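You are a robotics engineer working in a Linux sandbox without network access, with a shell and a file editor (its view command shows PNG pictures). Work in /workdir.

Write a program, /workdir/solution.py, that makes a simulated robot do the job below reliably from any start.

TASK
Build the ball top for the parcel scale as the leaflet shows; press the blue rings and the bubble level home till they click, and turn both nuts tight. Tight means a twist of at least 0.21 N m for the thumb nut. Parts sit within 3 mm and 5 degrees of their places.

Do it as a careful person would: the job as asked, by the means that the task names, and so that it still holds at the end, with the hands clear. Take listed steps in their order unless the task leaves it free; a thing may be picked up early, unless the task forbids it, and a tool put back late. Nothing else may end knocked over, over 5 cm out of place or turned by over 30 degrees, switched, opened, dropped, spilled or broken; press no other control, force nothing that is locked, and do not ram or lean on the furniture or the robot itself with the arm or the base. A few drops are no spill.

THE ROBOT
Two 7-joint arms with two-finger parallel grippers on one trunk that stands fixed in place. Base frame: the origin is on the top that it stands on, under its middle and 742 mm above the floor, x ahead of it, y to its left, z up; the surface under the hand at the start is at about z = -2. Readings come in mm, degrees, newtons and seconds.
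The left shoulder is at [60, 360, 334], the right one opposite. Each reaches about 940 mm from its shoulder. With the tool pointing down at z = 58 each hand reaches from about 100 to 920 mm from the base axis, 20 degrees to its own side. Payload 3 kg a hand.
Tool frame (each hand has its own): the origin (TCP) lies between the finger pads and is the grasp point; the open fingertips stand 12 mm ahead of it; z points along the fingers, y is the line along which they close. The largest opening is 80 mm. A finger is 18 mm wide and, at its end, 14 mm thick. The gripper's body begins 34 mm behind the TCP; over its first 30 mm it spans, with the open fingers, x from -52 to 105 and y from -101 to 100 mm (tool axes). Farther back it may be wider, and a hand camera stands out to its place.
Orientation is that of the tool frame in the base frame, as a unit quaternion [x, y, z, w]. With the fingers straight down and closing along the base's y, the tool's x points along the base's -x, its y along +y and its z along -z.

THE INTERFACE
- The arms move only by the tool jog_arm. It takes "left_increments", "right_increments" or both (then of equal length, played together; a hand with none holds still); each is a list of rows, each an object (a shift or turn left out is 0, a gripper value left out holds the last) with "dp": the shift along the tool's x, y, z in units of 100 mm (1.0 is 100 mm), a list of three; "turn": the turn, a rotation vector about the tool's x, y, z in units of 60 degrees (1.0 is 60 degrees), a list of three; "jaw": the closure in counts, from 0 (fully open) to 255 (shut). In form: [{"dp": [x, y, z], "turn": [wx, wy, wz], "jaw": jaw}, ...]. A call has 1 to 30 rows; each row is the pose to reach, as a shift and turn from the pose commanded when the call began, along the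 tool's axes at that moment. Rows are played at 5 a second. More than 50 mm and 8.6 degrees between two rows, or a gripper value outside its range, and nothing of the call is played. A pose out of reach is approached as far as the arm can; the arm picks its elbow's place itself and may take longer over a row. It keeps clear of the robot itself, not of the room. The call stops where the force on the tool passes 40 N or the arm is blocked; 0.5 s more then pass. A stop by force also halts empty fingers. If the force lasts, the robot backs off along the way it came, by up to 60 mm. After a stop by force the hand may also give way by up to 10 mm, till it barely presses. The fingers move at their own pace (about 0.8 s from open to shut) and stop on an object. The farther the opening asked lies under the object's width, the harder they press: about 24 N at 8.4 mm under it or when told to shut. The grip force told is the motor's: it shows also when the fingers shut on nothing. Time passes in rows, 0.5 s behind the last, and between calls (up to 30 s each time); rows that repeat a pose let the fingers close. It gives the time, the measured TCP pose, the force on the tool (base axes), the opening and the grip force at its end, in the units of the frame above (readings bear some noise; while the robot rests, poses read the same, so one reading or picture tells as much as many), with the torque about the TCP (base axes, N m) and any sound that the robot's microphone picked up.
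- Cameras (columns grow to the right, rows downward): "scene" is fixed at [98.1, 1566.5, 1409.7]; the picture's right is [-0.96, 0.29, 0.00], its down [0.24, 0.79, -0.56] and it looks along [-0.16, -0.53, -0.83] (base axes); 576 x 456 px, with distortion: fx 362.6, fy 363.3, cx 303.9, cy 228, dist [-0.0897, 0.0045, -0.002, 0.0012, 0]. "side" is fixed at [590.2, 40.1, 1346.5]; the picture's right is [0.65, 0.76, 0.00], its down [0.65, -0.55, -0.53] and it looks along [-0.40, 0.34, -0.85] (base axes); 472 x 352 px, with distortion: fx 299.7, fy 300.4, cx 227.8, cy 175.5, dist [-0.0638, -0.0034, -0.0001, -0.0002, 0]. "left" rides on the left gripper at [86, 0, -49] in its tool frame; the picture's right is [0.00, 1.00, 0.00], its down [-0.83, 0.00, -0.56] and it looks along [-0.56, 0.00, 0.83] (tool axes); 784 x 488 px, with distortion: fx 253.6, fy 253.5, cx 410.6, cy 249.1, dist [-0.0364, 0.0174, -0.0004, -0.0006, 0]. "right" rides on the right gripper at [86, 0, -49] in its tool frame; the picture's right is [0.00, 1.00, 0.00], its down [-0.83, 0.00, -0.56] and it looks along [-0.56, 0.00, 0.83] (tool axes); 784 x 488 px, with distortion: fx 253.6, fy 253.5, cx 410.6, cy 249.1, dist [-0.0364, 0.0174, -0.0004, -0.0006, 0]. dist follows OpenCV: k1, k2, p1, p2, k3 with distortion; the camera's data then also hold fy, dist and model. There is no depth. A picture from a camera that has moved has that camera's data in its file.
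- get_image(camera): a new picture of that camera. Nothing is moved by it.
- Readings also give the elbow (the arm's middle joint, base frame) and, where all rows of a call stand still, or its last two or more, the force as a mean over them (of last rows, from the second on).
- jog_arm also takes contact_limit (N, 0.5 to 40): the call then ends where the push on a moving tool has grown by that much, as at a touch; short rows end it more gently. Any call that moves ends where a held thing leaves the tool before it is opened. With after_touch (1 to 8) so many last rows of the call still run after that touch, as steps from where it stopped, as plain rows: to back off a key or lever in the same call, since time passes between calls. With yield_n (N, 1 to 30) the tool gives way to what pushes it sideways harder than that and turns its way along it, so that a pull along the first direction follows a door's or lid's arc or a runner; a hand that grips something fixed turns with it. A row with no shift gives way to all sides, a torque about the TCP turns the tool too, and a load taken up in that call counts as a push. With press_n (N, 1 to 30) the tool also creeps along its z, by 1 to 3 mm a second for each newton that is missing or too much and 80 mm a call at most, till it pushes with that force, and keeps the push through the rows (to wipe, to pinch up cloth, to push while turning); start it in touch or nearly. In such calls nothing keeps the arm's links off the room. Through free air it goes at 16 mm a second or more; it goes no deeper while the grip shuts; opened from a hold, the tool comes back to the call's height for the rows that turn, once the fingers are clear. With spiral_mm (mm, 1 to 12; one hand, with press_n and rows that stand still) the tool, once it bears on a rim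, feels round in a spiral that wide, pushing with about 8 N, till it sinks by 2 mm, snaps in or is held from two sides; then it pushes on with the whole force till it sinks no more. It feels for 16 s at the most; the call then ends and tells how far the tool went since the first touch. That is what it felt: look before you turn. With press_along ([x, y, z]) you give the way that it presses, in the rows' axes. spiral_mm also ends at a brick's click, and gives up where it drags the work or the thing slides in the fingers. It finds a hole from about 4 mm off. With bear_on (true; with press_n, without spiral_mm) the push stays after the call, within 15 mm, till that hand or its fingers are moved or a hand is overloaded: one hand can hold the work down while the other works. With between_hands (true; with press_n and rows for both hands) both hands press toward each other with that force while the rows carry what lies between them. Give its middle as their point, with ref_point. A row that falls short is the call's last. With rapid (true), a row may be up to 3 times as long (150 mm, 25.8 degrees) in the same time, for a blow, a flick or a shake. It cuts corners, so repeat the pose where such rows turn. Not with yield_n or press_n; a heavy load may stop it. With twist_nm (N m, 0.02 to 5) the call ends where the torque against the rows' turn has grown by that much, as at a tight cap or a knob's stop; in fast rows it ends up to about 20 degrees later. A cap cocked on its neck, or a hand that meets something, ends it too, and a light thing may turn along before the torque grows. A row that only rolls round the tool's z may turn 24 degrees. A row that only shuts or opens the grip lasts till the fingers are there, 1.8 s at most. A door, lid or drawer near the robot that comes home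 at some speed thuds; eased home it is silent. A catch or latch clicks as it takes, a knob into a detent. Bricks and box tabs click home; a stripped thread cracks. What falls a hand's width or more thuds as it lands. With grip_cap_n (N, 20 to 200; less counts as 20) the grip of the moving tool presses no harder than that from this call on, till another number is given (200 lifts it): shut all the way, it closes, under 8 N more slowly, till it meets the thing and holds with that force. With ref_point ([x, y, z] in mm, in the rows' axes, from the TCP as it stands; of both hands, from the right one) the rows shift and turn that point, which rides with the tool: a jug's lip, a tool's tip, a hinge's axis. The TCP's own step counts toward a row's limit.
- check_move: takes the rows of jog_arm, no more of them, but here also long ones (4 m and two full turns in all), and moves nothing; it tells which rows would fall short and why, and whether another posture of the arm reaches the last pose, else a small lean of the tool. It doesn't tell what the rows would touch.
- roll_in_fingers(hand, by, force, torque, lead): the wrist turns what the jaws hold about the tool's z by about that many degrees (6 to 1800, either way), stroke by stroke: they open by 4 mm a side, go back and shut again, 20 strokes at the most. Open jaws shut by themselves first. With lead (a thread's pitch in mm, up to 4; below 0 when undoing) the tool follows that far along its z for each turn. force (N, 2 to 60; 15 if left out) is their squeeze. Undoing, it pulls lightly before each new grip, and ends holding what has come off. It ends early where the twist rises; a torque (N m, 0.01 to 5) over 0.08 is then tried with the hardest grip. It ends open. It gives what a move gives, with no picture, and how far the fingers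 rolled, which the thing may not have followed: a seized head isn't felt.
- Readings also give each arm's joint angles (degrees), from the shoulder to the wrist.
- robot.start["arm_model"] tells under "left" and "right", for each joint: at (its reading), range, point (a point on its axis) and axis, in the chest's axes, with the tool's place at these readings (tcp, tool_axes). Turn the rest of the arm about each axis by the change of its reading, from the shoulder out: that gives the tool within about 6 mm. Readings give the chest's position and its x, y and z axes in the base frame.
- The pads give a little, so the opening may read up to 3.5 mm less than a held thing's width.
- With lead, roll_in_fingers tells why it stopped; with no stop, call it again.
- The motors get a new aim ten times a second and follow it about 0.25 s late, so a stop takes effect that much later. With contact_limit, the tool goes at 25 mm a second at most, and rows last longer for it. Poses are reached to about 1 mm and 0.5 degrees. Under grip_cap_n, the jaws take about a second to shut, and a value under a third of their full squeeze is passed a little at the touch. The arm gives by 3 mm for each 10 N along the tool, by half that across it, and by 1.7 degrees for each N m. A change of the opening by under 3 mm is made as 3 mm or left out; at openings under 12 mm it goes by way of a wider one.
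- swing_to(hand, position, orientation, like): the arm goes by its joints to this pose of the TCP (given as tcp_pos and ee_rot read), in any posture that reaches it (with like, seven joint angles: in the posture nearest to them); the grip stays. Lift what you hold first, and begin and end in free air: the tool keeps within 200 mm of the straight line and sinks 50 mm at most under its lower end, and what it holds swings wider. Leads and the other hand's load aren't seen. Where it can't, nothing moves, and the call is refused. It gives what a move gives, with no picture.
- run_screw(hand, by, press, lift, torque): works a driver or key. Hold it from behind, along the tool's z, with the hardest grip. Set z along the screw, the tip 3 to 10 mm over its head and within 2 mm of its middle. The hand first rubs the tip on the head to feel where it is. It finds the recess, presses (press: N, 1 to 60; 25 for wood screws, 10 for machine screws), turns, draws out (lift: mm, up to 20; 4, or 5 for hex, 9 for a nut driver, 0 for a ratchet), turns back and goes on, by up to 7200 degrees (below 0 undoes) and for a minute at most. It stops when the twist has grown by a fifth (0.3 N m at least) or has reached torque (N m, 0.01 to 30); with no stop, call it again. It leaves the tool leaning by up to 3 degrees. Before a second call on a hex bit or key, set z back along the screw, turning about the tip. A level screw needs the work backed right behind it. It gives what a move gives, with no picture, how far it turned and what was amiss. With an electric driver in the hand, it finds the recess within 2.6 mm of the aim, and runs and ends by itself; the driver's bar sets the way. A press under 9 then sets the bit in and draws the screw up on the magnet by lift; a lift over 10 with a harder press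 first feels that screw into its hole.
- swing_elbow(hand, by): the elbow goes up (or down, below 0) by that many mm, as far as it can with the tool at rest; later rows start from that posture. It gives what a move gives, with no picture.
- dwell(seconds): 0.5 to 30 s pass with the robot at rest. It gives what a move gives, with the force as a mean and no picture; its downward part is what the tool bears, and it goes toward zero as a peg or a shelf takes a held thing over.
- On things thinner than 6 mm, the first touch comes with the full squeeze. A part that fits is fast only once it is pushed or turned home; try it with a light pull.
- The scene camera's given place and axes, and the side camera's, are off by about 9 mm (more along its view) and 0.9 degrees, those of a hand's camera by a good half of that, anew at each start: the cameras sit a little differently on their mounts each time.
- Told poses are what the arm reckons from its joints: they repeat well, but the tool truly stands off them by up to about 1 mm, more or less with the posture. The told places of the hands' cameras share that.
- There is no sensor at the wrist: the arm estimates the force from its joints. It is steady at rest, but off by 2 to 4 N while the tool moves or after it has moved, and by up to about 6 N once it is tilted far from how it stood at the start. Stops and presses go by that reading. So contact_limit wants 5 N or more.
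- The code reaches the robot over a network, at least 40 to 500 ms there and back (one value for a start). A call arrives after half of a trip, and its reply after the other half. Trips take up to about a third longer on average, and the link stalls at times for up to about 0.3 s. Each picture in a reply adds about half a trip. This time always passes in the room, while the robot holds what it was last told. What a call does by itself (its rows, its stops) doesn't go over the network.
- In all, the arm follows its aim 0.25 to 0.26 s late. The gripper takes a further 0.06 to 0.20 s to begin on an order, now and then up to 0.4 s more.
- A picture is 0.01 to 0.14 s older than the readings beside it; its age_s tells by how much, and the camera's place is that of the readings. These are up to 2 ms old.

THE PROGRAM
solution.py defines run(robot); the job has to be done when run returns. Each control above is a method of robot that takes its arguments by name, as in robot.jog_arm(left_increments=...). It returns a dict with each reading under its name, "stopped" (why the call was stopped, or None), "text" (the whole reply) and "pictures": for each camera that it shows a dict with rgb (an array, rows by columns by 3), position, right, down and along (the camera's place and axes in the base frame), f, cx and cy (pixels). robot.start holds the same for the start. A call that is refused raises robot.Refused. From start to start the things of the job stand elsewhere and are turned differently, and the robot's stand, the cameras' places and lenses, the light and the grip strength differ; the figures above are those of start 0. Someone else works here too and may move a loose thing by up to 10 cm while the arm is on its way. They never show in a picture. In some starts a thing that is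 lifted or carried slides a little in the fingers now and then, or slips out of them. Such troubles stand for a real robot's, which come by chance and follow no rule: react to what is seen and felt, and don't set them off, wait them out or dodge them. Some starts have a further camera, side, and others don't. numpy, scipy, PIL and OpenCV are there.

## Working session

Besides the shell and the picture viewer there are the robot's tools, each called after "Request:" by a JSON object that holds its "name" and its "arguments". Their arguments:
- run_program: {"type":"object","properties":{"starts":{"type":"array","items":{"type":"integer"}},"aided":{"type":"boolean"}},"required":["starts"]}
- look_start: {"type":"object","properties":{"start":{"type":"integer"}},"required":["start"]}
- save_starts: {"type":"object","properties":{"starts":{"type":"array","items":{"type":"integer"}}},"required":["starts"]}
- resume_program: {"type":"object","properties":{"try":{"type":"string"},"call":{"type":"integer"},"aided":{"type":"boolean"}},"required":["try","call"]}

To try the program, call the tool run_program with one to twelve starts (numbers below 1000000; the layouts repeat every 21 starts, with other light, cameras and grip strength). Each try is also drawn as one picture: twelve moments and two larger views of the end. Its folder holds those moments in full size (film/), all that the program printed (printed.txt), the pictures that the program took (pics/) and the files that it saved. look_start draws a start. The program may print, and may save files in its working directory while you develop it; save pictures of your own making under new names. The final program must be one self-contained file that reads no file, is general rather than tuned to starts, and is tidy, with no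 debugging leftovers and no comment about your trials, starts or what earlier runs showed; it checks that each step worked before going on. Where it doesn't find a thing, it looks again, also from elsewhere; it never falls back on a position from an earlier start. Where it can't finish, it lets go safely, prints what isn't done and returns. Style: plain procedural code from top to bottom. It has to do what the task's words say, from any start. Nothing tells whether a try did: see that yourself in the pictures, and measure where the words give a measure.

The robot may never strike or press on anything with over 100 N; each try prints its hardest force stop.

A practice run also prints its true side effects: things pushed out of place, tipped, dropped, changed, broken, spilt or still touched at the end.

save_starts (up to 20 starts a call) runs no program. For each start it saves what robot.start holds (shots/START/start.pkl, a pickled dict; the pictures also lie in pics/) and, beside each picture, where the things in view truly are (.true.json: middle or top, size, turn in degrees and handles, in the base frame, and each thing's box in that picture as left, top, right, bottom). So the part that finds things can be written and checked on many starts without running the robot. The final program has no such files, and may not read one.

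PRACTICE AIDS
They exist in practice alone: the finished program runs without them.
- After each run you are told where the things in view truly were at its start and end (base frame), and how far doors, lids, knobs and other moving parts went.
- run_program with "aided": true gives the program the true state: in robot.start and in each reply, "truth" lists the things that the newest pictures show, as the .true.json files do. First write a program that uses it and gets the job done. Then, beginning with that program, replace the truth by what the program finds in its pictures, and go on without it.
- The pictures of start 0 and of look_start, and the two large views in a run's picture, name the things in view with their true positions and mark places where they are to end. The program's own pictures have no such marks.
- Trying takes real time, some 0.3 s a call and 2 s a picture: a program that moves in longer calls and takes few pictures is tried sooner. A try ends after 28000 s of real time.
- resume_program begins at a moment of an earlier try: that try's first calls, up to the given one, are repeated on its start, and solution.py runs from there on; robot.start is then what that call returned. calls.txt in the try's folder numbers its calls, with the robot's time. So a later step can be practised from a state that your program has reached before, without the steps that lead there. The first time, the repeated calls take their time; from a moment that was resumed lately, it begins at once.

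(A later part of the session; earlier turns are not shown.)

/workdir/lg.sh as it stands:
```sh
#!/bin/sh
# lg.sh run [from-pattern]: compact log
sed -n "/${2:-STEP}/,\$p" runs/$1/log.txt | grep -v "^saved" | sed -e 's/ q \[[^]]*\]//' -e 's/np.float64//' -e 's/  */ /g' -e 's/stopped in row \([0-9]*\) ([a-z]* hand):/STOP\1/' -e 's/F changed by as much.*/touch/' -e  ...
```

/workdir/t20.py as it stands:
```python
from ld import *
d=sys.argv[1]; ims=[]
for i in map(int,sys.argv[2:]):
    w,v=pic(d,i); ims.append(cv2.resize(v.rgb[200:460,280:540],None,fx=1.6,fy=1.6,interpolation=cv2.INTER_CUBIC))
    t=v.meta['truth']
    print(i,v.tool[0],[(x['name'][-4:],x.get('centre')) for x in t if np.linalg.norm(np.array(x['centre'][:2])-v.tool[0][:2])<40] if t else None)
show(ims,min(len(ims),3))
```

```bash
cd /workdir && cat > at.sh <<'E'
#!/bin/sh
# at.sh run from to: compact log between two call numbers
sh lg.sh $1 "^$2 " | sed "/^$3 /q" | sed -e 's/ Mz [^ ]*//' -e 's/s\/[0-9]* / /' | cut -c1-${4:-150}
E
sh at.sh 025_start3 66 70; echo; sh at.sh 025_start3 125 143; echo;  sh at.sh 025_start3 167 170; echo; sh at.sh 025_start12 375 394
```

```text
66 128 l [581.8 385.5 326.4] F [-2 0 0] op 50.1 
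67 131 swing l [376.3 289.1 100.9] F [-1 0 1] op 50.1 dq 0
68 pic 29 left
 seen again cup 0.07 0.0 0.08 [-0.5 -0.5 0.]
FAILED
69 132 l [376.6 289.2 101.] F [-1 0 1] op 80.1 
70 135 swing l [416.8 280.6 207.6] F [-1 0 -1] op 80.1 dq 4

125 246 l [278.6 282.3 22.8] F [-1 0 2] op 36.4 
126 248 l [278.9 281.9 103.] F [-1 0 1] op 36.4 
126 swing_to left REFUSED it found no way there; nothing moved [288.7 140.7 102.5] [43.8 -3.8 -1.1 163.7 10.2 31.5 -162.4]
126 swing_to left REFUSED it found no way there; nothing moved [386.7 191.8 110.1] [12.4 -0.4 6.1 163.1 -64.2 6.9 -54.]
126 swing_to left REFUSED it found no way there; nothing moved [353.7 220.8 105.6] [-3.3 1.3 9.6 162.9 -101.5 -5.5 0.3]
127 250 swing l [320.1 246.1 103.] F [-1 1 1] op 36.4 dq 11
128 251 swing l [354.1 221.2 105.6] F [-2 0 2] op 36.4 dq 6
128 swing_to left REFUSED it found no way there; nothing moved [386.7 191.8 110.1] [12.4 -0.4 6.1 163.1 -64.2 6.9 -54.]
129 253 swing l [375.9 203.6 108.5] F [-1 0 0] op 36.4 dq 8
130 255 swing l [386.3 191.4 110.2] F [-2 1 0] op 36.4 dq 15
131 258 swing l [288.2 140.7 102.2] F [0 -1 1] op 36.4 dq 10
132 pic 44 left
 held cup 0.67 [-11.6 0.1 2.7] [-0. 29.5]
 platter 0.86 [0.2 0.1 0.5 0.]
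133 262 swing l [288.7 144.3 102.5] F [-2 0 -2] op 36.4 dq 4
134 pic 45 left
 platter 0.79 [-0.6 -0.4 -0.2 0.1]
135 264 l [288.1 143.8 69.9] F [-1 0 1] op 36.4 
136 pic 46 left
 platter 0.76 [0.3 -0.3 0. 0.]
137 266 l [287.9 142.8 62.1] F [-1 0 0] op 36.4 
138 267 l [288. 142.8 55.8] F [-1 0 1] op 36.4 
 off [0.5 -0.3 3.7]
139 269 l conta=6 [288.9 143.8 45.9] F [-1 0 1] op 36.1 STOP6 touch
140 270 l conta=6 [288.7 144. 45.7] F [-1 0 1] op 36.1 STOP2 touch
 base 23.6
 in [-0.7 0.3 23.6]
141 271 l [288.7 144. 45.7] F [-1 0 1] op 46.2 
142 273 l [287.6 143.3 102.] F [-1 1 0] op 46.2 
143 pic 47 left

167 322 l [290.8 140.7 75.8] F [0 1 15] op 36.4 
168 pic 55 left
 held cup 0.59 [0.2 -0. 7.2] [-0. 0.]
 platter 0.76 [0.4 -0.1 0.1 0.]
169 324 l [294.4 136. 68.8] F [0 0 1] op 36.7 STOP3 F passed its limit at 48 N 
170 326 swing l [321.7 56.4 117.] F [0 -1 0] op 36.7 dq 2

375 650 swing l [569.4 740.9 97.8] F [1 1 1] op 31.5 dq 0
376 pic 93 left
377 652 l [569.4 741.8 48.3] F [3 0 1] op 31.5 
378 654 l [569.5 741.1 39.8] F [1 0 -2] op 31.5 
379 656 l conta=6 [569.4 741.3 17.6] F [3 1 0] op 31.5 
380 657 l [569.3 741.2 17.6] F [3 0 1] op 19.5 
381 660 l [569.1 741.2 98.] F [1 0 -1] op 19.5 
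382 662 swing l [460.8 563.7 134.8] F [0 0 -1] op 19.5 dq 2
383 pic 94 left
 held bar 0.28 [0.7 0. -0.2] [-0. 0.]
 platter 0.83 [0.2 0.7 0.1 0.1]
384 664 l [462. 564.8 102.7] F [2 1 -1] op 19.5 
385 pic 95 left
 held bar 0.3 [0.4 0. -0.] [0. 0.]
 platter 0.79 [0.2 -0.3 0.2 0.]
386 666 l [461.1 564.8 95.2] F [1 -1 -2] op 19.5 
387 667 l [461.7 564.9 89.5] F [1 -1 -1] op 19.5 
 off [0. 0.1 4.4]
388 669 l conta=6 [461.8 564.7 83.8] F [1 -3 0] op 19.5 STOP5 touch
389 671 l conta=6 [461.9 564.8 73.7] F [-2 -3 4] op 19.5 STOP7 touch
390 672 l conta=6 [462. 564.8 73.7] F [0 -1 2] op 19.5 STOP3 touch
 base 55.6
 in [0.1 0.4 55.6]
391 674 l [461.3 565.4 73.4] F [2 1 2] op 28.6 
392 675 l [461.4 565. 135.1] F [3 0 2] op 28.6 
393 pic 96 left
 platter 0.8 [-0.2 0.2 -0.2 -0.1]
 check bar (0, 70) 0.29
FAILED
394 677 l [461.6 565.1 134.8] F [3 0 2] op 79.7 
```

```bash
cd /workdir && sh at.sh 025_start13 115 125; echo; sh at.sh 025_start13 137 145; echo; sh at.sh 025_start13 311 314; echo; sh at.sh 025_start8 360 363
```

```text
115 pic 38 left
 held cup 0.87 [0.9 -0. 0.2] [-0. 0.1]
 platter 0.92 [0. -0.3 -0.4 0.]
116 212 l [335.9 35.3 72.2] F [0 0 -2] op 36.0 
117 pic 39 left
 held cup 0.78 [0.5 0. -0.3] [-0. 0.1]
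 platter 0.9 [0.1 0.1 0.2 0.]
118 214 l [336.2 35.3 65.3] F [-1 -1 -1] op 36.0 
119 215 l [336.4 35.3 58.7] F [-2 -1 0] op 36.0 
 off [0.2 0.4 3.6]
120 217 l conta=6 [335.6 35.3 52.4] F [-1 0 0] op 36.0 STOP5 touch
121 218 l conta=6 [335.8 35.5 52.5] F [-1 1 0] op 36.0 STOP2 touch
 base 27.4
122 221 l press=6 spira=3 [334.9 34.9 41.3] F [0 0 -1] op 36.0 went: [-1.2, -0.4, -11.0] STOP8 F passed its limit at 51 N 
 base 16.2
 in [1.5 -0.5 16.2]
123 222 l [334.9 34.9 41.4] F [0 0 0] op 46.0 
124 224 l [334.9 35.5 105.7] F [-1 0 0] op 46.0 
125 pic 40 left

137 pic 43 left
 held cup 0.81 [0.1 -0. -0.2] [0. 0.1]
 platter 0.77 [-0. 0.2 -0. 0.1]
138 246 l [305.6 119.1 65.1] F [-2 -1 0] op 36.8 
139 247 l [304.7 119.1 59.3] F [-2 -1 0] op 36.8 
 off [0.1 0.7 3.9]
140 249 l conta=6 [305. 119.2 53.1] F [-1 0 1] op 36.8 STOP5 touch
141 250 l conta=6 [305.2 119.9 52.4] F [-1 0 0] op 36.8 STOP3 touch
 base 27.0
142 255 l press=6 spira=3 [305.2 119.4 41.3] F [-1 3 2] op 36.8 went: [0.3, -0.2, 0.1] STOP8 F passed its limit at 55 N 
 base 15.9
 in [-0.2 0. 15.9]
143 257 l [305.3 119.4 41.3] F [-1 1 2] op 45.8 
144 258 l [305.3 119.8 104.8] F [-1 1 0] op 45.8 
145 pic 44 left

311 511 l [230.6 -192.6 12.6] F [1 0 0] op 0.0 
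312 513 l [230.6 -192.6 12.6] F [1 0 0] op 52.0 
313 515 l [230.4 -193.4 92.7] F [-1 0 -1] op 52.0 
FAILED
314 516 l [230.5 -193.1 93.6] F [0 0 -1] op 80.0 

360 567 swing r [231.3 37.9 175.8] F [1 -2 -1] op 80.1 dq 5
361 pic 86 right
362 568 r [231.2 38. 175.8] F [1 -2 -1] op 51.9 
FAILED
363 577 swing r [167.3 -174.9 672.8] F [1 -1 -2] op 51.9 dq 2
```

```bash
cd /workdir && sed -i "s/(x\['name'\]\[-4:\],x.get('centre'))/(x['name'][-4:],x['centre'],x['tilt'])/; s/<40\]/<float(os.environ.get('R',40))]/; s/^from ld import \*/from ld import *\nimport os/" t20.py && sed -i 's/fx=1.6,fy=1.6/fx=1.3,fy=1.3/; s/min(len(ims),3)/min(len(ims),4)/' t20.py && R=110 python t20.py runs/025_start3 29; sh at.sh 025_start13 306 311; R=60 python t20.py runs/025_start13 81 82; grep -A1 "looked" runs/025_start13/log.txt | cut -c1-250; python t20.py runs/025_start3 44 45 46 47 | cut -c1-200
```

```text
29 [376.17 289.4  101.1 ] [(' cup', [279.0, 278.0, 11.0], 0), (' cup', [417.0, 332.0, 11.0], 0), (' bar', [458.0, 291.0, 8.0], 0)]
306 503 swing l [231.2 -193.1 93.1] F [1 0 1] op 52.1 dq 1
307 pic 80 left
 seen again ring 0.87 0.92 0.99 [0.2 0.5 0.]
308 505 l [230.1 -193.9 50.] F [1 1 0] op 52.1 
309 506 l [231.1 -193. 43.2] F [0 0 0] op 52.1 
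310 509 l conta=6 [230.6 -192.5 12.5] F [1 0 0] op 52.1 
311 511 l [230.6 -192.6 12.6] F [1 0 0] op 0.0 
81 [ 255.61 -226.45  210.86] []
82 [ 257.95 -173.22  233.68] [('ring', [301.0, -156.0, 4.0], 0), ('ring', [237.0, -120.0, 4.0], 0)]
   looked about 5 [('ring', 301.0, -157.0, 0.92), ('ring', 317.0, -241.0, 0.9), ('ring', 238.0, -120.0, 0.89), ('nut', 394.0, -270.0, 0.81)]
STEP ring (0, -8) [ 301.1 -156.6   -1.4] left 0.7 True 52.0 pitch 0
44 [288.32 140.95 102.4 ] [('tter', [287.0, 132.0, 28.0], 0), (' cup', [285.0, 141.0, 90.0], 0)]
45 [288.27 144.32 102.32] [('tter', [287.0, 132.0, 28.0], 0), (' cup', [288.0, 135.0, 93.0], 29)]
46 [287.29 143.82  69.54] [('tter', [287.0, 132.0, 28.0], 0), (' cup', [287.0, 135.0, 61.0], 29)]
47 [287.72 143.72 102.14] [('tter', [287.0, 132.0, 28.0], 0), (' cup', [288.0, 138.0, 34.0], 44)]
```

View /workdir/v/a.png

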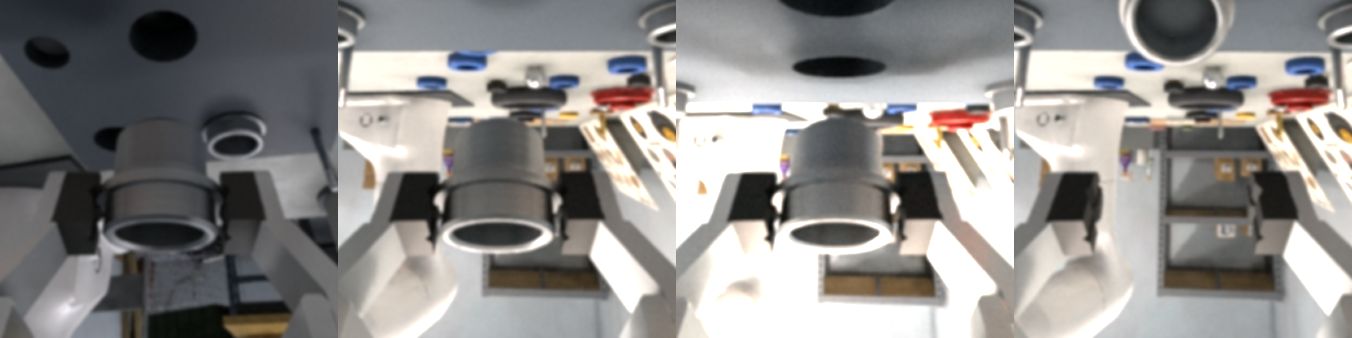

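```bash
cd /workdir && wc -l src/*.py && cat src/00_head.py src/10_geometry.py
```

```text
   94 src/00_head.py
   75 src/10_geometry.py
  220 src/20_planning.py
  110 src/30_motion.py
  274 src/40_camera.py
   58 src/50_platter.py
  161 src/55_room.py
  143 src/60_parts.py
  217 src/70_pick.py
  203 src/80_place.py
  124 src/90_run.py
 1679 total
"""Builds the ball top: cups, balls, rings, bubble level, stop bar and thumb nuts, in the leaflet's order.

Lengths are in mm, angles in degrees, places in the base frame unless a name says otherwise.
"""
from types import SimpleNamespace

import cv2
import numpy as np
from scipy.optimize import least_squares
from scipy.spatial.transform import Rotation

UP = np.array([0.0, 0.0, 1.0])
TOOL_DOWN = np.diag([-1.0, 1.0, -1.0])

# The right arm as (link offset, joint offset, twist) per joint; the left arm is its mirror image.
LINKS = [(0, 334, 0), (0, 0, -90), (0, 316, 90), (82.5, 0, 90), (-82.5, 384, -90), (0, 0, 90), (88, 207, 90)]
JOINT_SIGN = np.array([1, 1, 1, -1, 1, -1, 1])
JOINT_ZERO = np.array([0, 0, 0, 0, 0, 180, 180])
JOINT_RANGE = np.array([[-164, -99, -164, 6, -164, -33, -209], [164, 99, 164, 174, 164, 179, 119]], float)
EASY_POSTURE = np.array([0, -10, 0, 130, 0, 50, -20], float)
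SIDE = {"left": 1, "right": -1}
OTHER = {"left": "right", "right": "left"}
# Spheres that wrap an arm: (link, x, y, z in that link's frame, radius). Link 6 is the tool frame.
SPHERES = np.array([
    (0, 0, -75, 0, 62), (0, 0, -30, -20, 62), (0, 0, -35, -70, 60), (0, 0, -5, -120, 60), (0, 0, 0, -170, 60),
    (1, 0, 0, 75, 62), (1, 0, -20, 30, 62), (1, 0, -70, 35, 60), (1, 0, -120, 5, 60), (1, 0, -170, 0, 60),
    (2, 0, 0, -100, 60), (2, 30, 25, -50, 58), (2, 82, 60, 0, 57),
    (3, 0, 0, 0, 57), (3, 0, 0, 60, 57), (3, -50, 45, 25, 58), (3, -82, 95, 0, 60),
    (4, 0, 0, -220, 60), (4, 0, 50, -175, 50), (4, 0, 80, -125, 36), (4, 0, 90, -70, 38), (4, 0, 70, 0, 60),
    (5, 0, 0, 0, 54), (5, 85, -10, 0, 52), (5, 85, 35, 0, 54),
    (6, 0, 0, -135, 52), (6, 0, 55, -125, 36), (6, 0, -55, -125, 36), (6, 0, 72, -66, 40), (6, 0, -72, -66, 40),
    (6, 0, 25, -66, 42), (6, 0, -25, -66, 42), (6, 50, 0, -85, 28), (6, 90, 0, -62, 34), (6, -40, 0, -42, 28),
    (6, 0, 0, -15, 32)], float)
FIRST_WRIST_SPHERE, FIRST_HAND_SPHERE = 20, 25
# Spheres for the arms' bases and for the mast between them; the mast's are slimmer by the margin that it doesn't need.
FIXED_SPHERES = np.array(
    [(x, y, z, r) for y in (360, -360) for x, z, r in ((60, 35, 74), (60, 95, 68), (-20, 40, 85))]
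    + [(0, 0, 10, 40), (-130, 0, 890, 90)]
    + [(-15 - 0.24 * rise, 0, 100 + rise, 20) for rise in range(0, 800, 40)], float)
# What the hand keeps off round the bases and the mast's foot: (x, y, half length, half width, rounding, top).
BODY_BLOCKS = [(60, 360, 0, 0, 102, 125), (60, -360, 0, 0, 102, 125), (0, 0, 0, 0, 64, 50), (0, 0, 0, 0, 50, 90),
               (-30, 0, 98, 20, 6, 105)]
SWING_MARGIN, JOG_MARGIN = 38.0, 16.0
CAMERA_IN_TOOL, CAMERA_SLANT = np.array([86.0, 0.0, -49.0]), 34.0
MOUNT_TURN = 0.5
# The edges of a wide open finger's dark block that the hand's camera sees, in the tool frame.
BLOCK_EDGES = [((6.9, 43, 11), (6.9, 49.5, 11)), ((-6.9, 42, -6.5), (-6.9, 47, -6.5)),
               ((6.9, 50.55, 10), (6.9, 50.55, -4.5))]
FINGERTIP, FINGER_POINTS = 12.0, 42
LIFT, HOVER = 80.0, 50.0

# Height maps of the bench.
CELL, MAP_CORNER, MAP_SHAPE = 3.0, np.array([-450.0, -900.0]), (600, 780)
MARGINS = (0, 3, 7, 14, 28)
# What it costs a plan when the fingers or the palm keep only so many of the margins.
FINGER_CRAMP, PALM_CRAMP = np.array([np.inf, 4, 1.2, 0.4, 0.1, 0]), np.array([np.inf, 9, 4, 1.5, 0.4, 0])
TALLEST_THING, WALL_HEIGHT = 360.0, 3000.0
# Where the survey looks, as seen from the platter: ahead, to the left, and the camera's yaw and slant.
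HIGH_SPOTS = [(240 + 45 * (-1) ** k, 480 - 120 * k, 8 * k - 32, 26) for k in range(9)]
LOW_SPOTS = ([(-130 - 45 * (-1) ** k, 105 * k - 315, 36 - 12 * k, 4) for k in range(7)] + [(-40, 370, -20, 12)]
             + [(120 - 45 * (-1) ** k, 360 - 103 * k, 0, 16) for k in range(8)])
GAP_SPOTS = [(190, 330, -50, 12), (270, 270, -75, 12)]
HIGH_SURVEY, LOW_SURVEY = 560.0, 330.0

# The platter, in its own frame; heights count from the bench.
PLATTER_HALF, PLATTER_TOP, STUD_TOP = np.array([120.0, 85.0]), 30.0, 67.0
CUP_HOLES = [(-80, 20), (80, 20), (0, -8), (-80, -52), (80, -52)]
LEVEL_HOLE, BAR_SPOT = (0, -63), (0, 70)
STUDS = [(-90, 70), (90, 70)]
CUP_HOLE_RADIUS, LEVEL_HOLE_RADIUS = 15.35, 10.5

# The parts. A part is gripped at the height grip over its base, and then the opening reads width. Its base first meets
# the platter or what is on it at the height entry, and ends at the height seat. Rims are circles (radius, height).
KINDS = {
    "cup": SimpleNamespace(spots=CUP_HOLES, radius=19.0, height=32.0, width=36.7, grip=26.5, entry=30.0, seat=10.0,
                           lean=24, rims=[(12.9, 31.7, 0), (15.9, 32.2, -1), (14.9, 2.2, 1)]),
    "ball": SimpleNamespace(spots=CUP_HOLES, radius=12.5, height=25.0, width=23.5, grip=17.0, entry=42.0, seat=25.5,
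                            lean=24, rims=[]),
    "ring": SimpleNamespace(spots=CUP_HOLES, radius=20.0, height=11.5, width=38.6, grip=14.5, entry=44.0, seat=33.0,
                            lean=12, rims=[(11.3, 11.5, 0), (18.7, 11.3, -1), (19.9, 0.1, 1)]),
    "level": SimpleNamespace(spots=[LEVEL_HOLE], radius=10.0, height=20.0, width=18.8, grip=24.0, entry=30.0, seat=20.0,
                             lean=12, rims=[(7.7, 20, 0), (9.7, 19.9, -1), (9.8, 0.8, 1)]),
    "bar": SimpleNamespace(spots=[BAR_SPOT], radius=10.0, height=26.0, width=19.6, grip=22.0, entry=67.0, seat=30.0,
                           lean=24, rims=[]),
    "nut": SimpleNamespace(spots=STUDS, radius=14.5, height=16.0, width=28.0, grip=18.0, entry=67.0, seat=56.0,
                           lean=0, rims=[(3.1, 16, 0), (13.9, 15.3, -1), (14.05, 5.7, 1)])}
BAR_HALF, BAR_HOLE = 110.0, 90.0
CLICKING = ("ring", "level")
TRAY_HEIGHT = 5.5
NUT_OPENING, TIGHT = 38.0, 0.21


class Unfinished(Exception):
    """A step can't be done; the text says which."""


# ---------------------------------------------------------------- geometry and kinematics

def unit(v):
    v = np.asarray(v, float)
    return v / (np.linalg.norm(v, axis=-1, keepdims=True) + 1e-12)


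def turn(vector):
    """The rotation matrix of a rotation vector."""
    return Rotation.from_rotvec(vector, degrees=True).as_matrix()


def turn_vector(matrix):
    return Rotation.from_matrix(matrix).as_rotvec(degrees=True)


def tool_axes(yaw, pitch=0.0):
    """Fingers down, the camera facing along yaw; a positive pitch makes the camera look more steeply."""
    return turn([0, 0, yaw]) @ turn([0, pitch, 0]) @ TOOL_DOWN


def heading(v):
    return np.degrees(np.arctan2(v[1], v[0]))


def shoulder(hand):
    return np.array([60.0, 360.0 * SIDE[hand], 0.0])


def link_frames(hand, joints):
    """Origins (n, 7, 3) and axes (n, 7, 3, 3) of the links; the last link is the tool."""
    angles = np.radians(np.atleast_2d(joints) * JOINT_SIGN + JOINT_ZERO) * -SIDE[hand]
    cos, sin = np.cos(angles)[..., None], np.sin(angles)[..., None]
    x, y, z = np.eye(3)[:, None] * np.ones((len(angles), 1))
    origin, origins, axes = shoulder(hand), [], []
    for i, (offset, length, twist) in enumerate(LINKS):
        if twist:
            way = np.sign(twist) * -SIDE[hand]
            y, z = way * z, -way * y
        origin = origin + offset * x + length * z
        x, y = cos[:, i] * x + sin[:, i] * y, cos[:, i] * y - sin[:, i] * x
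        origins.append(origin)
        axes.append(np.stack([x, y, z], -1))
    return np.stack(origins, 1), np.stack(axes, 1)


def solve_joints(hand, joints, places, axes, steps, ease=0.0):
    """Damped inverse kinematics for many poses at once; ease draws the joints away from their ends."""
    joints = np.array(np.atleast_2d(joints), float)
    low, high = JOINT_RANGE[0] + 1.5, JOINT_RANGE[1] - 1.5
    for step in range(steps + 1):
        origins, frames = link_frames(hand, joints)
        twist = np.radians(turn_vector(axes @ frames[:, 6].transpose(0, 2, 1)))
        error = np.hstack([(places - origins[:, 6]) / 300, twist])
        if step == steps:
            break
        spin = frames[..., 2] * (JOINT_SIGN * -SIDE[hand])[:, None]
        effect = np.concatenate([np.cross(spin, origins[:, 6:] - origins) / 300, spin], 2)
        drift = np.zeros_like(joints)
        if step < steps - 6:
            push = np.clip(low + 20 - joints, 0, None) - np.clip(joints - high + 20, 0, None)
            drift = ease * np.radians(push + (EASY_POSTURE - joints) * [0, 0.1, 0.3, 0, 0.1, 0, 0])
        wanted = error - np.einsum("njk,nj->nk", effect, drift)
        normal = effect.transpose(0, 2, 1) @ effect + 3e-4 * np.eye(6)
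        change = np.degrees(drift + (effect @ np.linalg.solve(normal, wanted[..., None]))[..., 0])
        change /= np.maximum(np.abs(change).max(1, keepdims=True) / 20, 1)
        joints = np.clip(joints + change, low, high)
    return joints, np.linalg.norm(error, axis=1) < 0.001


def arm_spheres(hand, origins, frames):
    link, local = SPHERES[:, 0].astype(int), SPHERES[:, 1:4] * [1, -SIDE[hand], 1]
    return origins[:, link] + (frames[:, link] @ local[..., None])[..., 0]
```

```bash
cd /workdir && cat src/20_planning.py src/30_motion.py
```

```text
# ---------------------------------------------------------------- clearance and planning

def cells(points):
    index = np.rint((np.asarray(points)[..., :2] - MAP_CORNER) / CELL).astype(int)
    return np.clip(index[..., 0], 0, MAP_SHAPE[0] - 1), np.clip(index[..., 1], 0, MAP_SHAPE[1] - 1)


def map_points():
    return MAP_CORNER + CELL * np.stack(np.indices(MAP_SHAPE), -1)


def grow(heights, radius):
    reach = np.arange(-int(radius / CELL + 0.5), int(radius / CELL + 0.5) + 1) * CELL
    return cv2.dilate(heights, (np.hypot(*np.meshgrid(reach, reach)) <= radius + CELL / 2).astype(np.uint8))


def set_obstacles(w, heights):
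    """Keeps a height map, grown by each of the margins for the hand and by a link's radius for the arm."""
    heights = heights.astype(np.float32)
    w.hand_maps = [grow(heights, margin) for margin in MARGINS]
    w.arm_map = np.maximum(grow(heights, 40) + 62, grow(heights, 66) + 35)


def hand_outline(opening):
    """Points on the underside and the flanks of the hand, in the tool frame."""
    finger = [(0, 12), (7, 12), (14, 12), (14, 0), (15, -10), (21, -22), (28, -34)]
    camera = [(42, -72), (56, -64), (70, -52), (79, -46), (88, -41), (97, -55), (107, -70)]
    points = [(x, s * (opening / 2 + y), z) for s in (1, -1) for x in (-9, 0, 9) for y, z in finger]
    points += [(x, y, -34) for x in (-16, -5, 5, 16) for y in np.linspace(-90, 90, 17)]
    points += [(x, y, -52) for x in (-21, 21) for y in np.linspace(-90, 90, 13)]
    points += [(x, y, -52) for x in (-20, -7, 7, 20) for y in (-102, 102)]
    points += [(x, y, -90) for x in (-31, 31) for y in (-100, 0, 100)]
    points += [(x, y, z) for y in (-19, -6, 6, 19) for x, z in camera]
    points += [(x, y, -35) for x in (-29, -41, -53) for y in (-11, 0, 11)]
    return np.array(points, float)


def hand_room(w, places, axes, outline, below=0.7):
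    """For each tool pose, how many of the margins the outline keeps from all things; 0 is a collision.

    The share below of each margin is also kept downward.
    """
    points = places[:, None] + outline @ axes.transpose(0, 2, 1)
    index, height = cells(points), points[..., 2] - w.bench
    return sum((height - below * m > grown[index]).all(1).astype(int) for m, grown in zip(MARGINS, w.hand_maps))


def sphere_gap(centres, radii, others, other_radii):
    square = (centres ** 2).sum(-1)[..., None] + (others ** 2).sum(-1)[..., None, :]
    distance = np.sqrt(np.maximum(square - 2 * centres @ np.swapaxes(others, -1, -2), 0))
    return (distance - radii[:, None] - other_radii).min((-1, -2))


def arm_gap(w, hand, joints, other_joints, margin=SWING_MARGIN):
    """For each posture, the least gap from the arm to the room and, beyond the margin, to the robot's other parts."""
    centres, radii = arm_spheres(hand, *link_frames(hand, joints)), SPHERES[:, 4]
    other = arm_spheres(OTHER[hand], *link_frames(OTHER[hand], other_joints))[0]
    wrist, palm = FIRST_WRIST_SPHERE, FIRST_HAND_SPHERE
    links = centres[:, 10:palm + 1]
    return np.min([sphere_gap(centres[:, wrist:], radii[wrist:], centres[:, :10], radii[:10]) - margin,
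                   sphere_gap(centres[:, palm:], radii[palm:], centres[:, 10:19], radii[10:19]),
                   sphere_gap(centres[:, 10:], radii[10:], FIXED_SPHERES[:, :3], FIXED_SPHERES[:, 3]) - margin,
                   sphere_gap(centres[:, 10:], radii[10:], other, radii) - margin,
                   (links[..., 2] - w.bench - w.arm_map[cells(links)]).min(1)], 0)


def joints_of(w, hand):
    return np.array(w.reading[hand + "_joint angles"], float)


def pose_of(w, hand):
    return np.array(w.reading[hand + "_tcp_pos"], float), Rotation.from_quat(w.reading[hand + "_ee_rot"]).as_matrix()


def rest_posture(w, hand):
    """The hand drawn in high over its own shoulder, without swinging it round."""
    bearing = np.clip(-SIDE[hand] * heading(pose_of(w, hand)[0] - shoulder(hand)), -90, 60)
    return np.array([bearing, -45.0, 0.0, 105.0, 0.0, 120.0, 0.0])


def find_postures(w, hand, places, axes, seeds=14):
    """Clear postures for tool poses; gives the index of each one's pose, and its joints."""
    index = np.repeat(np.arange(len(places)), seeds)
    start = EASY_POSTURE + w.random.uniform(-1, 1, (len(index), 7)) * [0, 40, 90, 30, 160, 40, 0]
    start[::seeds] = EASY_POSTURE
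    start[:, 0] = -SIDE[hand] * heading((places[index] - shoulder(hand)).T) - start[:, 2]
    roll = start[:, 0] + start[:, 2] - start[:, 4] + SIDE[hand] * heading(-axes[index, :, 0].T)
    start[:, 6] = (roll + 225) % 360 - 225
    start[1::seeds] = joints_of(w, hand)
    joints, good = solve_joints(hand, start, places[index], axes[index], 45, ease=0.3)
    good &= arm_gap(w, hand, joints, rest_posture(w, OTHER[hand]), JOG_MARGIN) > 2
    return index[good], joints[good]


def rate_postures(w, hand, low, retreat=()):
    """The postures after the tool has gone through the retreat's shifts, and how awkward each is; infinite if barred."""
    (origins, frames), resting = link_frames(hand, low), rest_posture(w, OTHER[hand])
    high, gap, good = low, np.inf, np.ones(len(low), bool)
    for shift in retreat:
        gap = np.minimum(gap, arm_gap(w, hand, high, resting, JOG_MARGIN))
        high, reached = solve_joints(hand, high, origins[:, 6] + shift, frames[:, 6], 4)
        good &= reached
    gap = np.minimum(gap, arm_gap(w, hand, high, resting))
    spare = np.minimum(np.minimum(low, high) - JOINT_RANGE[0], JOINT_RANGE[1] - np.maximum(low, high))
    bend = np.minimum(low, high)[:, 3]
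    good &= (gap > 2) & (spare.min(1) > 2) & (bend > 36) & (np.abs(high - low).max(1) < 50)
    for posture in w.dead_ends[hand]:
        good &= np.abs(high - posture).max(1) > 25
    cost = (np.clip(1 - spare / [20, 20, 20, 8, 20, 12, 25], 0, 1).sum(1) + np.clip(1 - gap / 30, 0, 1)
            + np.clip((55 - bend) / 20, 0, 1) + np.abs(high - low).max(1) / 100
            + np.abs(high[:, [2, 4]]).sum(1) / 120 + np.abs(high - joints_of(w, hand)).max(1) / 300)
    return high, np.where(good, cost, np.inf)


def retreats(rise, sideways):
    """Ways out from a pose, each with its cost: straight up, and if wanted also half as high and then aside."""
    yield 0, np.linspace(0, rise * UP, 5)[1:]
    for aside in circle(rise * UP, 80, 8)[:, 0] if sideways else ():
        yield 6, np.vstack([rise / 4 * UP, np.linspace(rise / 2 * UP, aside, 5)])


def best_pose(w, hand, places, axes, costs, opening, rise, sideways=False, unwound=0.0):
    """The cheapest of some tool poses that has room for the hand, a posture for the arm and a way out; or None.

    With unwound, postures are preferred from which the wrist can go on turning clockwise.
    """
    outline, best = hand_outline(opening), None
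    costs = (costs + FINGER_CRAMP[hand_room(w, places, axes, outline[:FINGER_POINTS], below=0)]
             + PALM_CRAMP[hand_room(w, places, axes, outline[FINGER_POINTS:], below=0.3)])
    order = np.argsort(costs)[:np.isfinite(costs).sum()]
    order = order[np.linalg.norm(places[order] - 207 * axes[order, :, 2] - shoulder(hand) - 334 * UP, axis=1) < 815]
    for batch in (order[k:k + 36] for k in range(0, min(len(order), 360), 36)):
        if best and best.cost < costs[batch[0]] + 0.5:
            break
        index, low = find_postures(w, hand, places[batch], axes[batch])
        index = batch[index]
        for extra, retreat in retreats(rise, sideways) if len(index) else ():
            if best and best.cost < costs[index].min() + extra + 0.5:
                break
            high, cost = rate_postures(w, hand, low, retreat)
            cost += costs[index] + extra + unwound * (JOINT_RANGE[1, 6] - SIDE[hand] * high[:, 6]) / 100
            for shift in retreat[2:] if extra else ():
                cost[hand_room(w, places[index] + shift, axes[index], outline) < 3] = np.inf
            if cost.min() < (best.cost if best else np.inf):
                k = index[cost.argmin()]
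                best = SimpleNamespace(hand=hand, index=k, place=places[k], axes=axes[k], opening=opening,
                                       joints=high[cost.argmin()], retreat=retreat, cost=cost.min())
    return best


def way_cost(w, hand, stops, outline, ends):
    """The cost of swinging through some postures on a way between two ends; infinite if something is in the way."""
    sweeps = np.abs(np.diff(stops, axis=0)).max(1)
    legs = [ends] + [np.linspace(a, b, int(sweep) + 3) for a, b, sweep in zip(stops, stops[1:], sweeps)]
    joints = np.vstack(legs)
    origins, frames = link_frames(hand, joints)
    room = hand_room(w, origins[:, 6], frames[:, 6], outline)
    if (room < np.where(np.abs(joints[:, None] - ends).max(2) < 8, np.minimum(room[:2], 3), 4).min(1)).any():
        return np.inf
    gap, heights = arm_gap(w, hand, joints, joints_of(w, OTHER[hand])), origins[:, 6, 2]
    if gap.min() < min(10, *gap[:2] - 1) or heights.max() > max(600, *heights[:2]) + 50:
        return np.inf
    for track in np.split(origins[:, 6], np.cumsum([len(leg) for leg in legs]))[1:-1]:
        astray = np.linalg.norm(track - np.linspace(track[0], track[-1], len(track)), axis=1).max()
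        if astray > 180 or track[:, 2].min() < track[[0, -1], 2].min() - 40:
            return np.inf
    return sweeps.sum() / 100 + 0.5 * len(stops) + heights.max() / 100 + 2 * np.mean(room < 5)


def search_way(w, hand, ends, outline):
    """Grows trees of clear swings from both ends till they meet; gives the postures to swing through, or None."""
    def clear(first, second):
        return np.isfinite(way_cost(w, hand, np.array([first, second]), outline, ends))

    trees, paths = [[ends[:1]], [ends[1:]]], [None, None]
    for count in range(1200):
        target = ends[0] + w.random.random(7) * (ends[1] - ends[0])
        target[1:6] += w.random.random() * (EASY_POSTURE - target)[1:6]
        target = np.clip(target + w.random.normal(0, 25, 7), JOINT_RANGE[0] + 5, JOINT_RANGE[1] - 5)
        for side in (count % 2, 1 - count % 2):
            path = min(trees[side], key=lambda branch: np.linalg.norm(branch[-1] - target))
            for stop in np.linspace(path[-1], target, int(np.abs(target - path[-1]).max() / 15) + 2)[1:]:
                if not clear(path[-1], stop):
                    break
                path = np.vstack([path, stop])
                trees[side].append(path)
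            target, paths[side] = path[-1], path
        if np.allclose(paths[0][-1], paths[1][-1]):
            way, kept = np.vstack([paths[0][:-1], paths[1][::-1]]), [0]
            while kept[-1] < len(way) - 1:
                onward = range(len(way) - 1, kept[-1], -1)
                kept.append(next((k for k in onward if clear(way[kept[-1]], way[k])), onward[-1]))
            return way[kept[1:]]
    return None


def find_way(w, hand, goal, outline, detour=False):
    """Postures to swing through to reach the goal: straight, over raised poses or by a detour; None if there are none."""
    ends = np.array([joints_of(w, hand), goal])
    if not detour and np.isfinite(way_cost(w, hand, ends, outline, ends)):
        return ends[1:]
    between = np.array([ends[0], ends.mean(0), ends[1]])
    origins, frames = link_frames(hand, between)
    ways, raised = [], [between]
    for rise in (35, 80, 160, 260):
        lifted = solve_joints(hand, raised[-1], origins[:, 6] + rise * UP, frames[:, 6], 12)[0]
        raised.append(lifted)
        ways += [lifted[pick] for pick in ([0], [1], [2], [0, 2], [0, 1, 2]) if not detour]
    for spread in (0, 8, 16, 30):
        for _ in range(50 if spread else 0):
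            lifted = raised[w.random.integers(1, len(raised))].copy()
            lifted[1, 1:6] += w.random.random() * (EASY_POSTURE - lifted[1])[1:6]
            lifted[1] = np.clip(lifted[1] + w.random.normal(0, spread, 7), JOINT_RANGE[0] + 5, JOINT_RANGE[1] - 5)
            ways.append(lifted[[w.random.random() < 0.5, True, w.random.random() < 0.5]])
        costs = [way_cost(w, hand, np.vstack([ends[:1], way, ends[1:]]), outline, ends) for way in ways]
        if np.isfinite(costs).any():
            return np.vstack([ways[int(np.argmin(costs))], ends[1:]])
    return search_way(w, hand, ends, outline)


# ---------------------------------------------------------------- motion

def jaw_counts(opening):
    return int(np.clip(round(255 * (1 - opening / 80)), 0, 255))


def play(w, hand, rows, **options):
    """Plays rows, keeps track of the commanded pose and tells whether they all ran."""
    place, axes = w.aim[hand]
    w.reading = w.robot.jog_arm(**{hand + "_increments": rows}, **options)
    w.clicked |= any(sound in str(w.reading.get("heard")) for sound in ("snap", "click"))
    whole = not w.reading["stopped"] and "out of reach" not in w.reading["text"]
    shift = axes @ np.array(rows[-1].get("dp", (0, 0, 0))) * 100
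    if whole and "press_n" not in options:
        w.aim[hand] = place + shift, axes @ turn(np.array(rows[-1].get("turn", (0, 0, 0))) * 60)
    elif "on the row's line" in w.reading["text"] and "twist_nm" not in options:
        w.aim[hand] = place + unit(shift) * (unit(shift) @ (pose_of(w, hand)[0] - place)), axes
    else:
        w.aim[hand] = pose_of(w, hand)
    return whole


def move(w, hand, place, axes=None, speed=150.0, opening=None, **options):
    """Goes straight to a pose, at a speed in mm a second."""
    while True:
        start, start_axes = w.aim[hand]
        shift = start_axes.T @ (place - start)
        twist = np.zeros(3) if axes is None else turn_vector(start_axes.T @ axes)
        count = int(max(np.linalg.norm(shift) * 5 / speed, np.linalg.norm(twist) / 8)) + 1
        rows = [{"dp": (shift * k / count / 100).tolist(), "turn": (twist * k / count / 60).tolist()}
                for k in range(1, min(count, 30) + 1)]
        if opening is not None:
            rows[0]["jaw"] = jaw_counts(opening)
        whole = play(w, hand, rows, **options)
        if count <= 30 or not whole:
            return whole


def shift_by(w, hand, shift, **options):
    return move(w, hand, w.aim[hand][0] + shift, **options)


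def steer(w, hand, place, axes, **options):
    """Like move, but makes up for how far the tool now stands off its commanded pose."""
    (aimed, aimed_axes), (told, told_axes) = w.aim[hand], pose_of(w, hand)
    return move(w, hand, place + aimed - told, aimed_axes @ told_axes.T @ axes, **options)


def set_opening(w, hand, opening):
    play(w, hand, [{"jaw": jaw_counts(opening)}])
    return w.reading[hand + "_opening"]


def swing_leg(w, hand, joints, splits=3):
    """Swings straight to a posture, in shorter legs if the robot refuses; tells whether the tool got there."""
    origins, frames = link_frames(hand, joints)
    try:
        w.reading = w.robot.swing_to(hand=hand, position=origins[0, 6].tolist(), like=joints.tolist(),
                                     orientation=Rotation.from_matrix(frames[0, 6]).as_quat().tolist())
    except w.robot.Refused:
        halves = (joints_of(w, hand) + joints) / 2, joints
        return splits > 0 and all(swing_leg(w, hand, stop, splits - 1) for stop in halves)
    w.aim[hand] = pose_of(w, hand) if w.reading["stopped"] else (origins[0, 6], frames[0, 6])
    return not w.reading["stopped"]


def swing(w, hand, goal):
    """Swings the arm, with whatever it holds, to a posture; tells whether it got there."""
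    for attempt in range(4):
        outline = np.vstack([hand_outline(w.reading[hand + "_opening"]), w.load[hand]])
        way = find_way(w, hand, goal, outline, detour=attempt > 1)
        if way is None:
            w.dead_ends[hand].append(goal)
            return False
        for stop, joints in enumerate(way, 1):
            if not swing_leg(w, hand, joints):
                break
            if stop == len(way):
                return True
            planned, taken = link_frames(hand, [joints, joints_of(w, hand)])[0]
            if np.abs(planned - taken).max() > 60:
                break
        if w.reading["stopped"]:
            return False
    return False


def park(w, hand):
    posture = rest_posture(w, hand)
    return np.abs(joints_of(w, hand) - posture).max() < 15 or swing(w, hand, posture)


def look_at(w, hand, spot, height, yaw, slant=12.0):
    """Takes a picture of a spot on the bench from that height, facing about along yaw; None if out of reach."""
    options = [(yaw + a, s) for a in (0, 20, -20, 45, -45, 80, -80, 125, -125, 180) for s in (slant, 0, 22, 36)]
    axes = np.array([tool_axes(y, CAMERA_SLANT - 8 - s) for y, s in options])
    sight = np.array([turn([0, 0, y]) @ [np.tan(np.radians(s)), 0, -1] for y, s in options])
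    places = np.array([spot[0], spot[1], w.bench]) - height * sight - axes @ CAMERA_IN_TOOL
    usable = np.flatnonzero(hand_room(w, places, axes, np.vstack([hand_outline(80), w.load[hand]])) >= 4)
    if not len(usable):
        return None
    index, joints = find_postures(w, hand, places[usable], axes[usable], seeds=6)
    cost = rate_postures(w, hand, joints)[1]
    cost += (np.abs(np.array(options) - [yaw, slant]) @ [1 / 30, 1 / 12])[usable[index]]
    for k in np.argsort(cost)[:min(4, np.isfinite(cost).sum())]:
        if swing(w, hand, joints[k]):
            return take_picture(w, hand)
    return None
```

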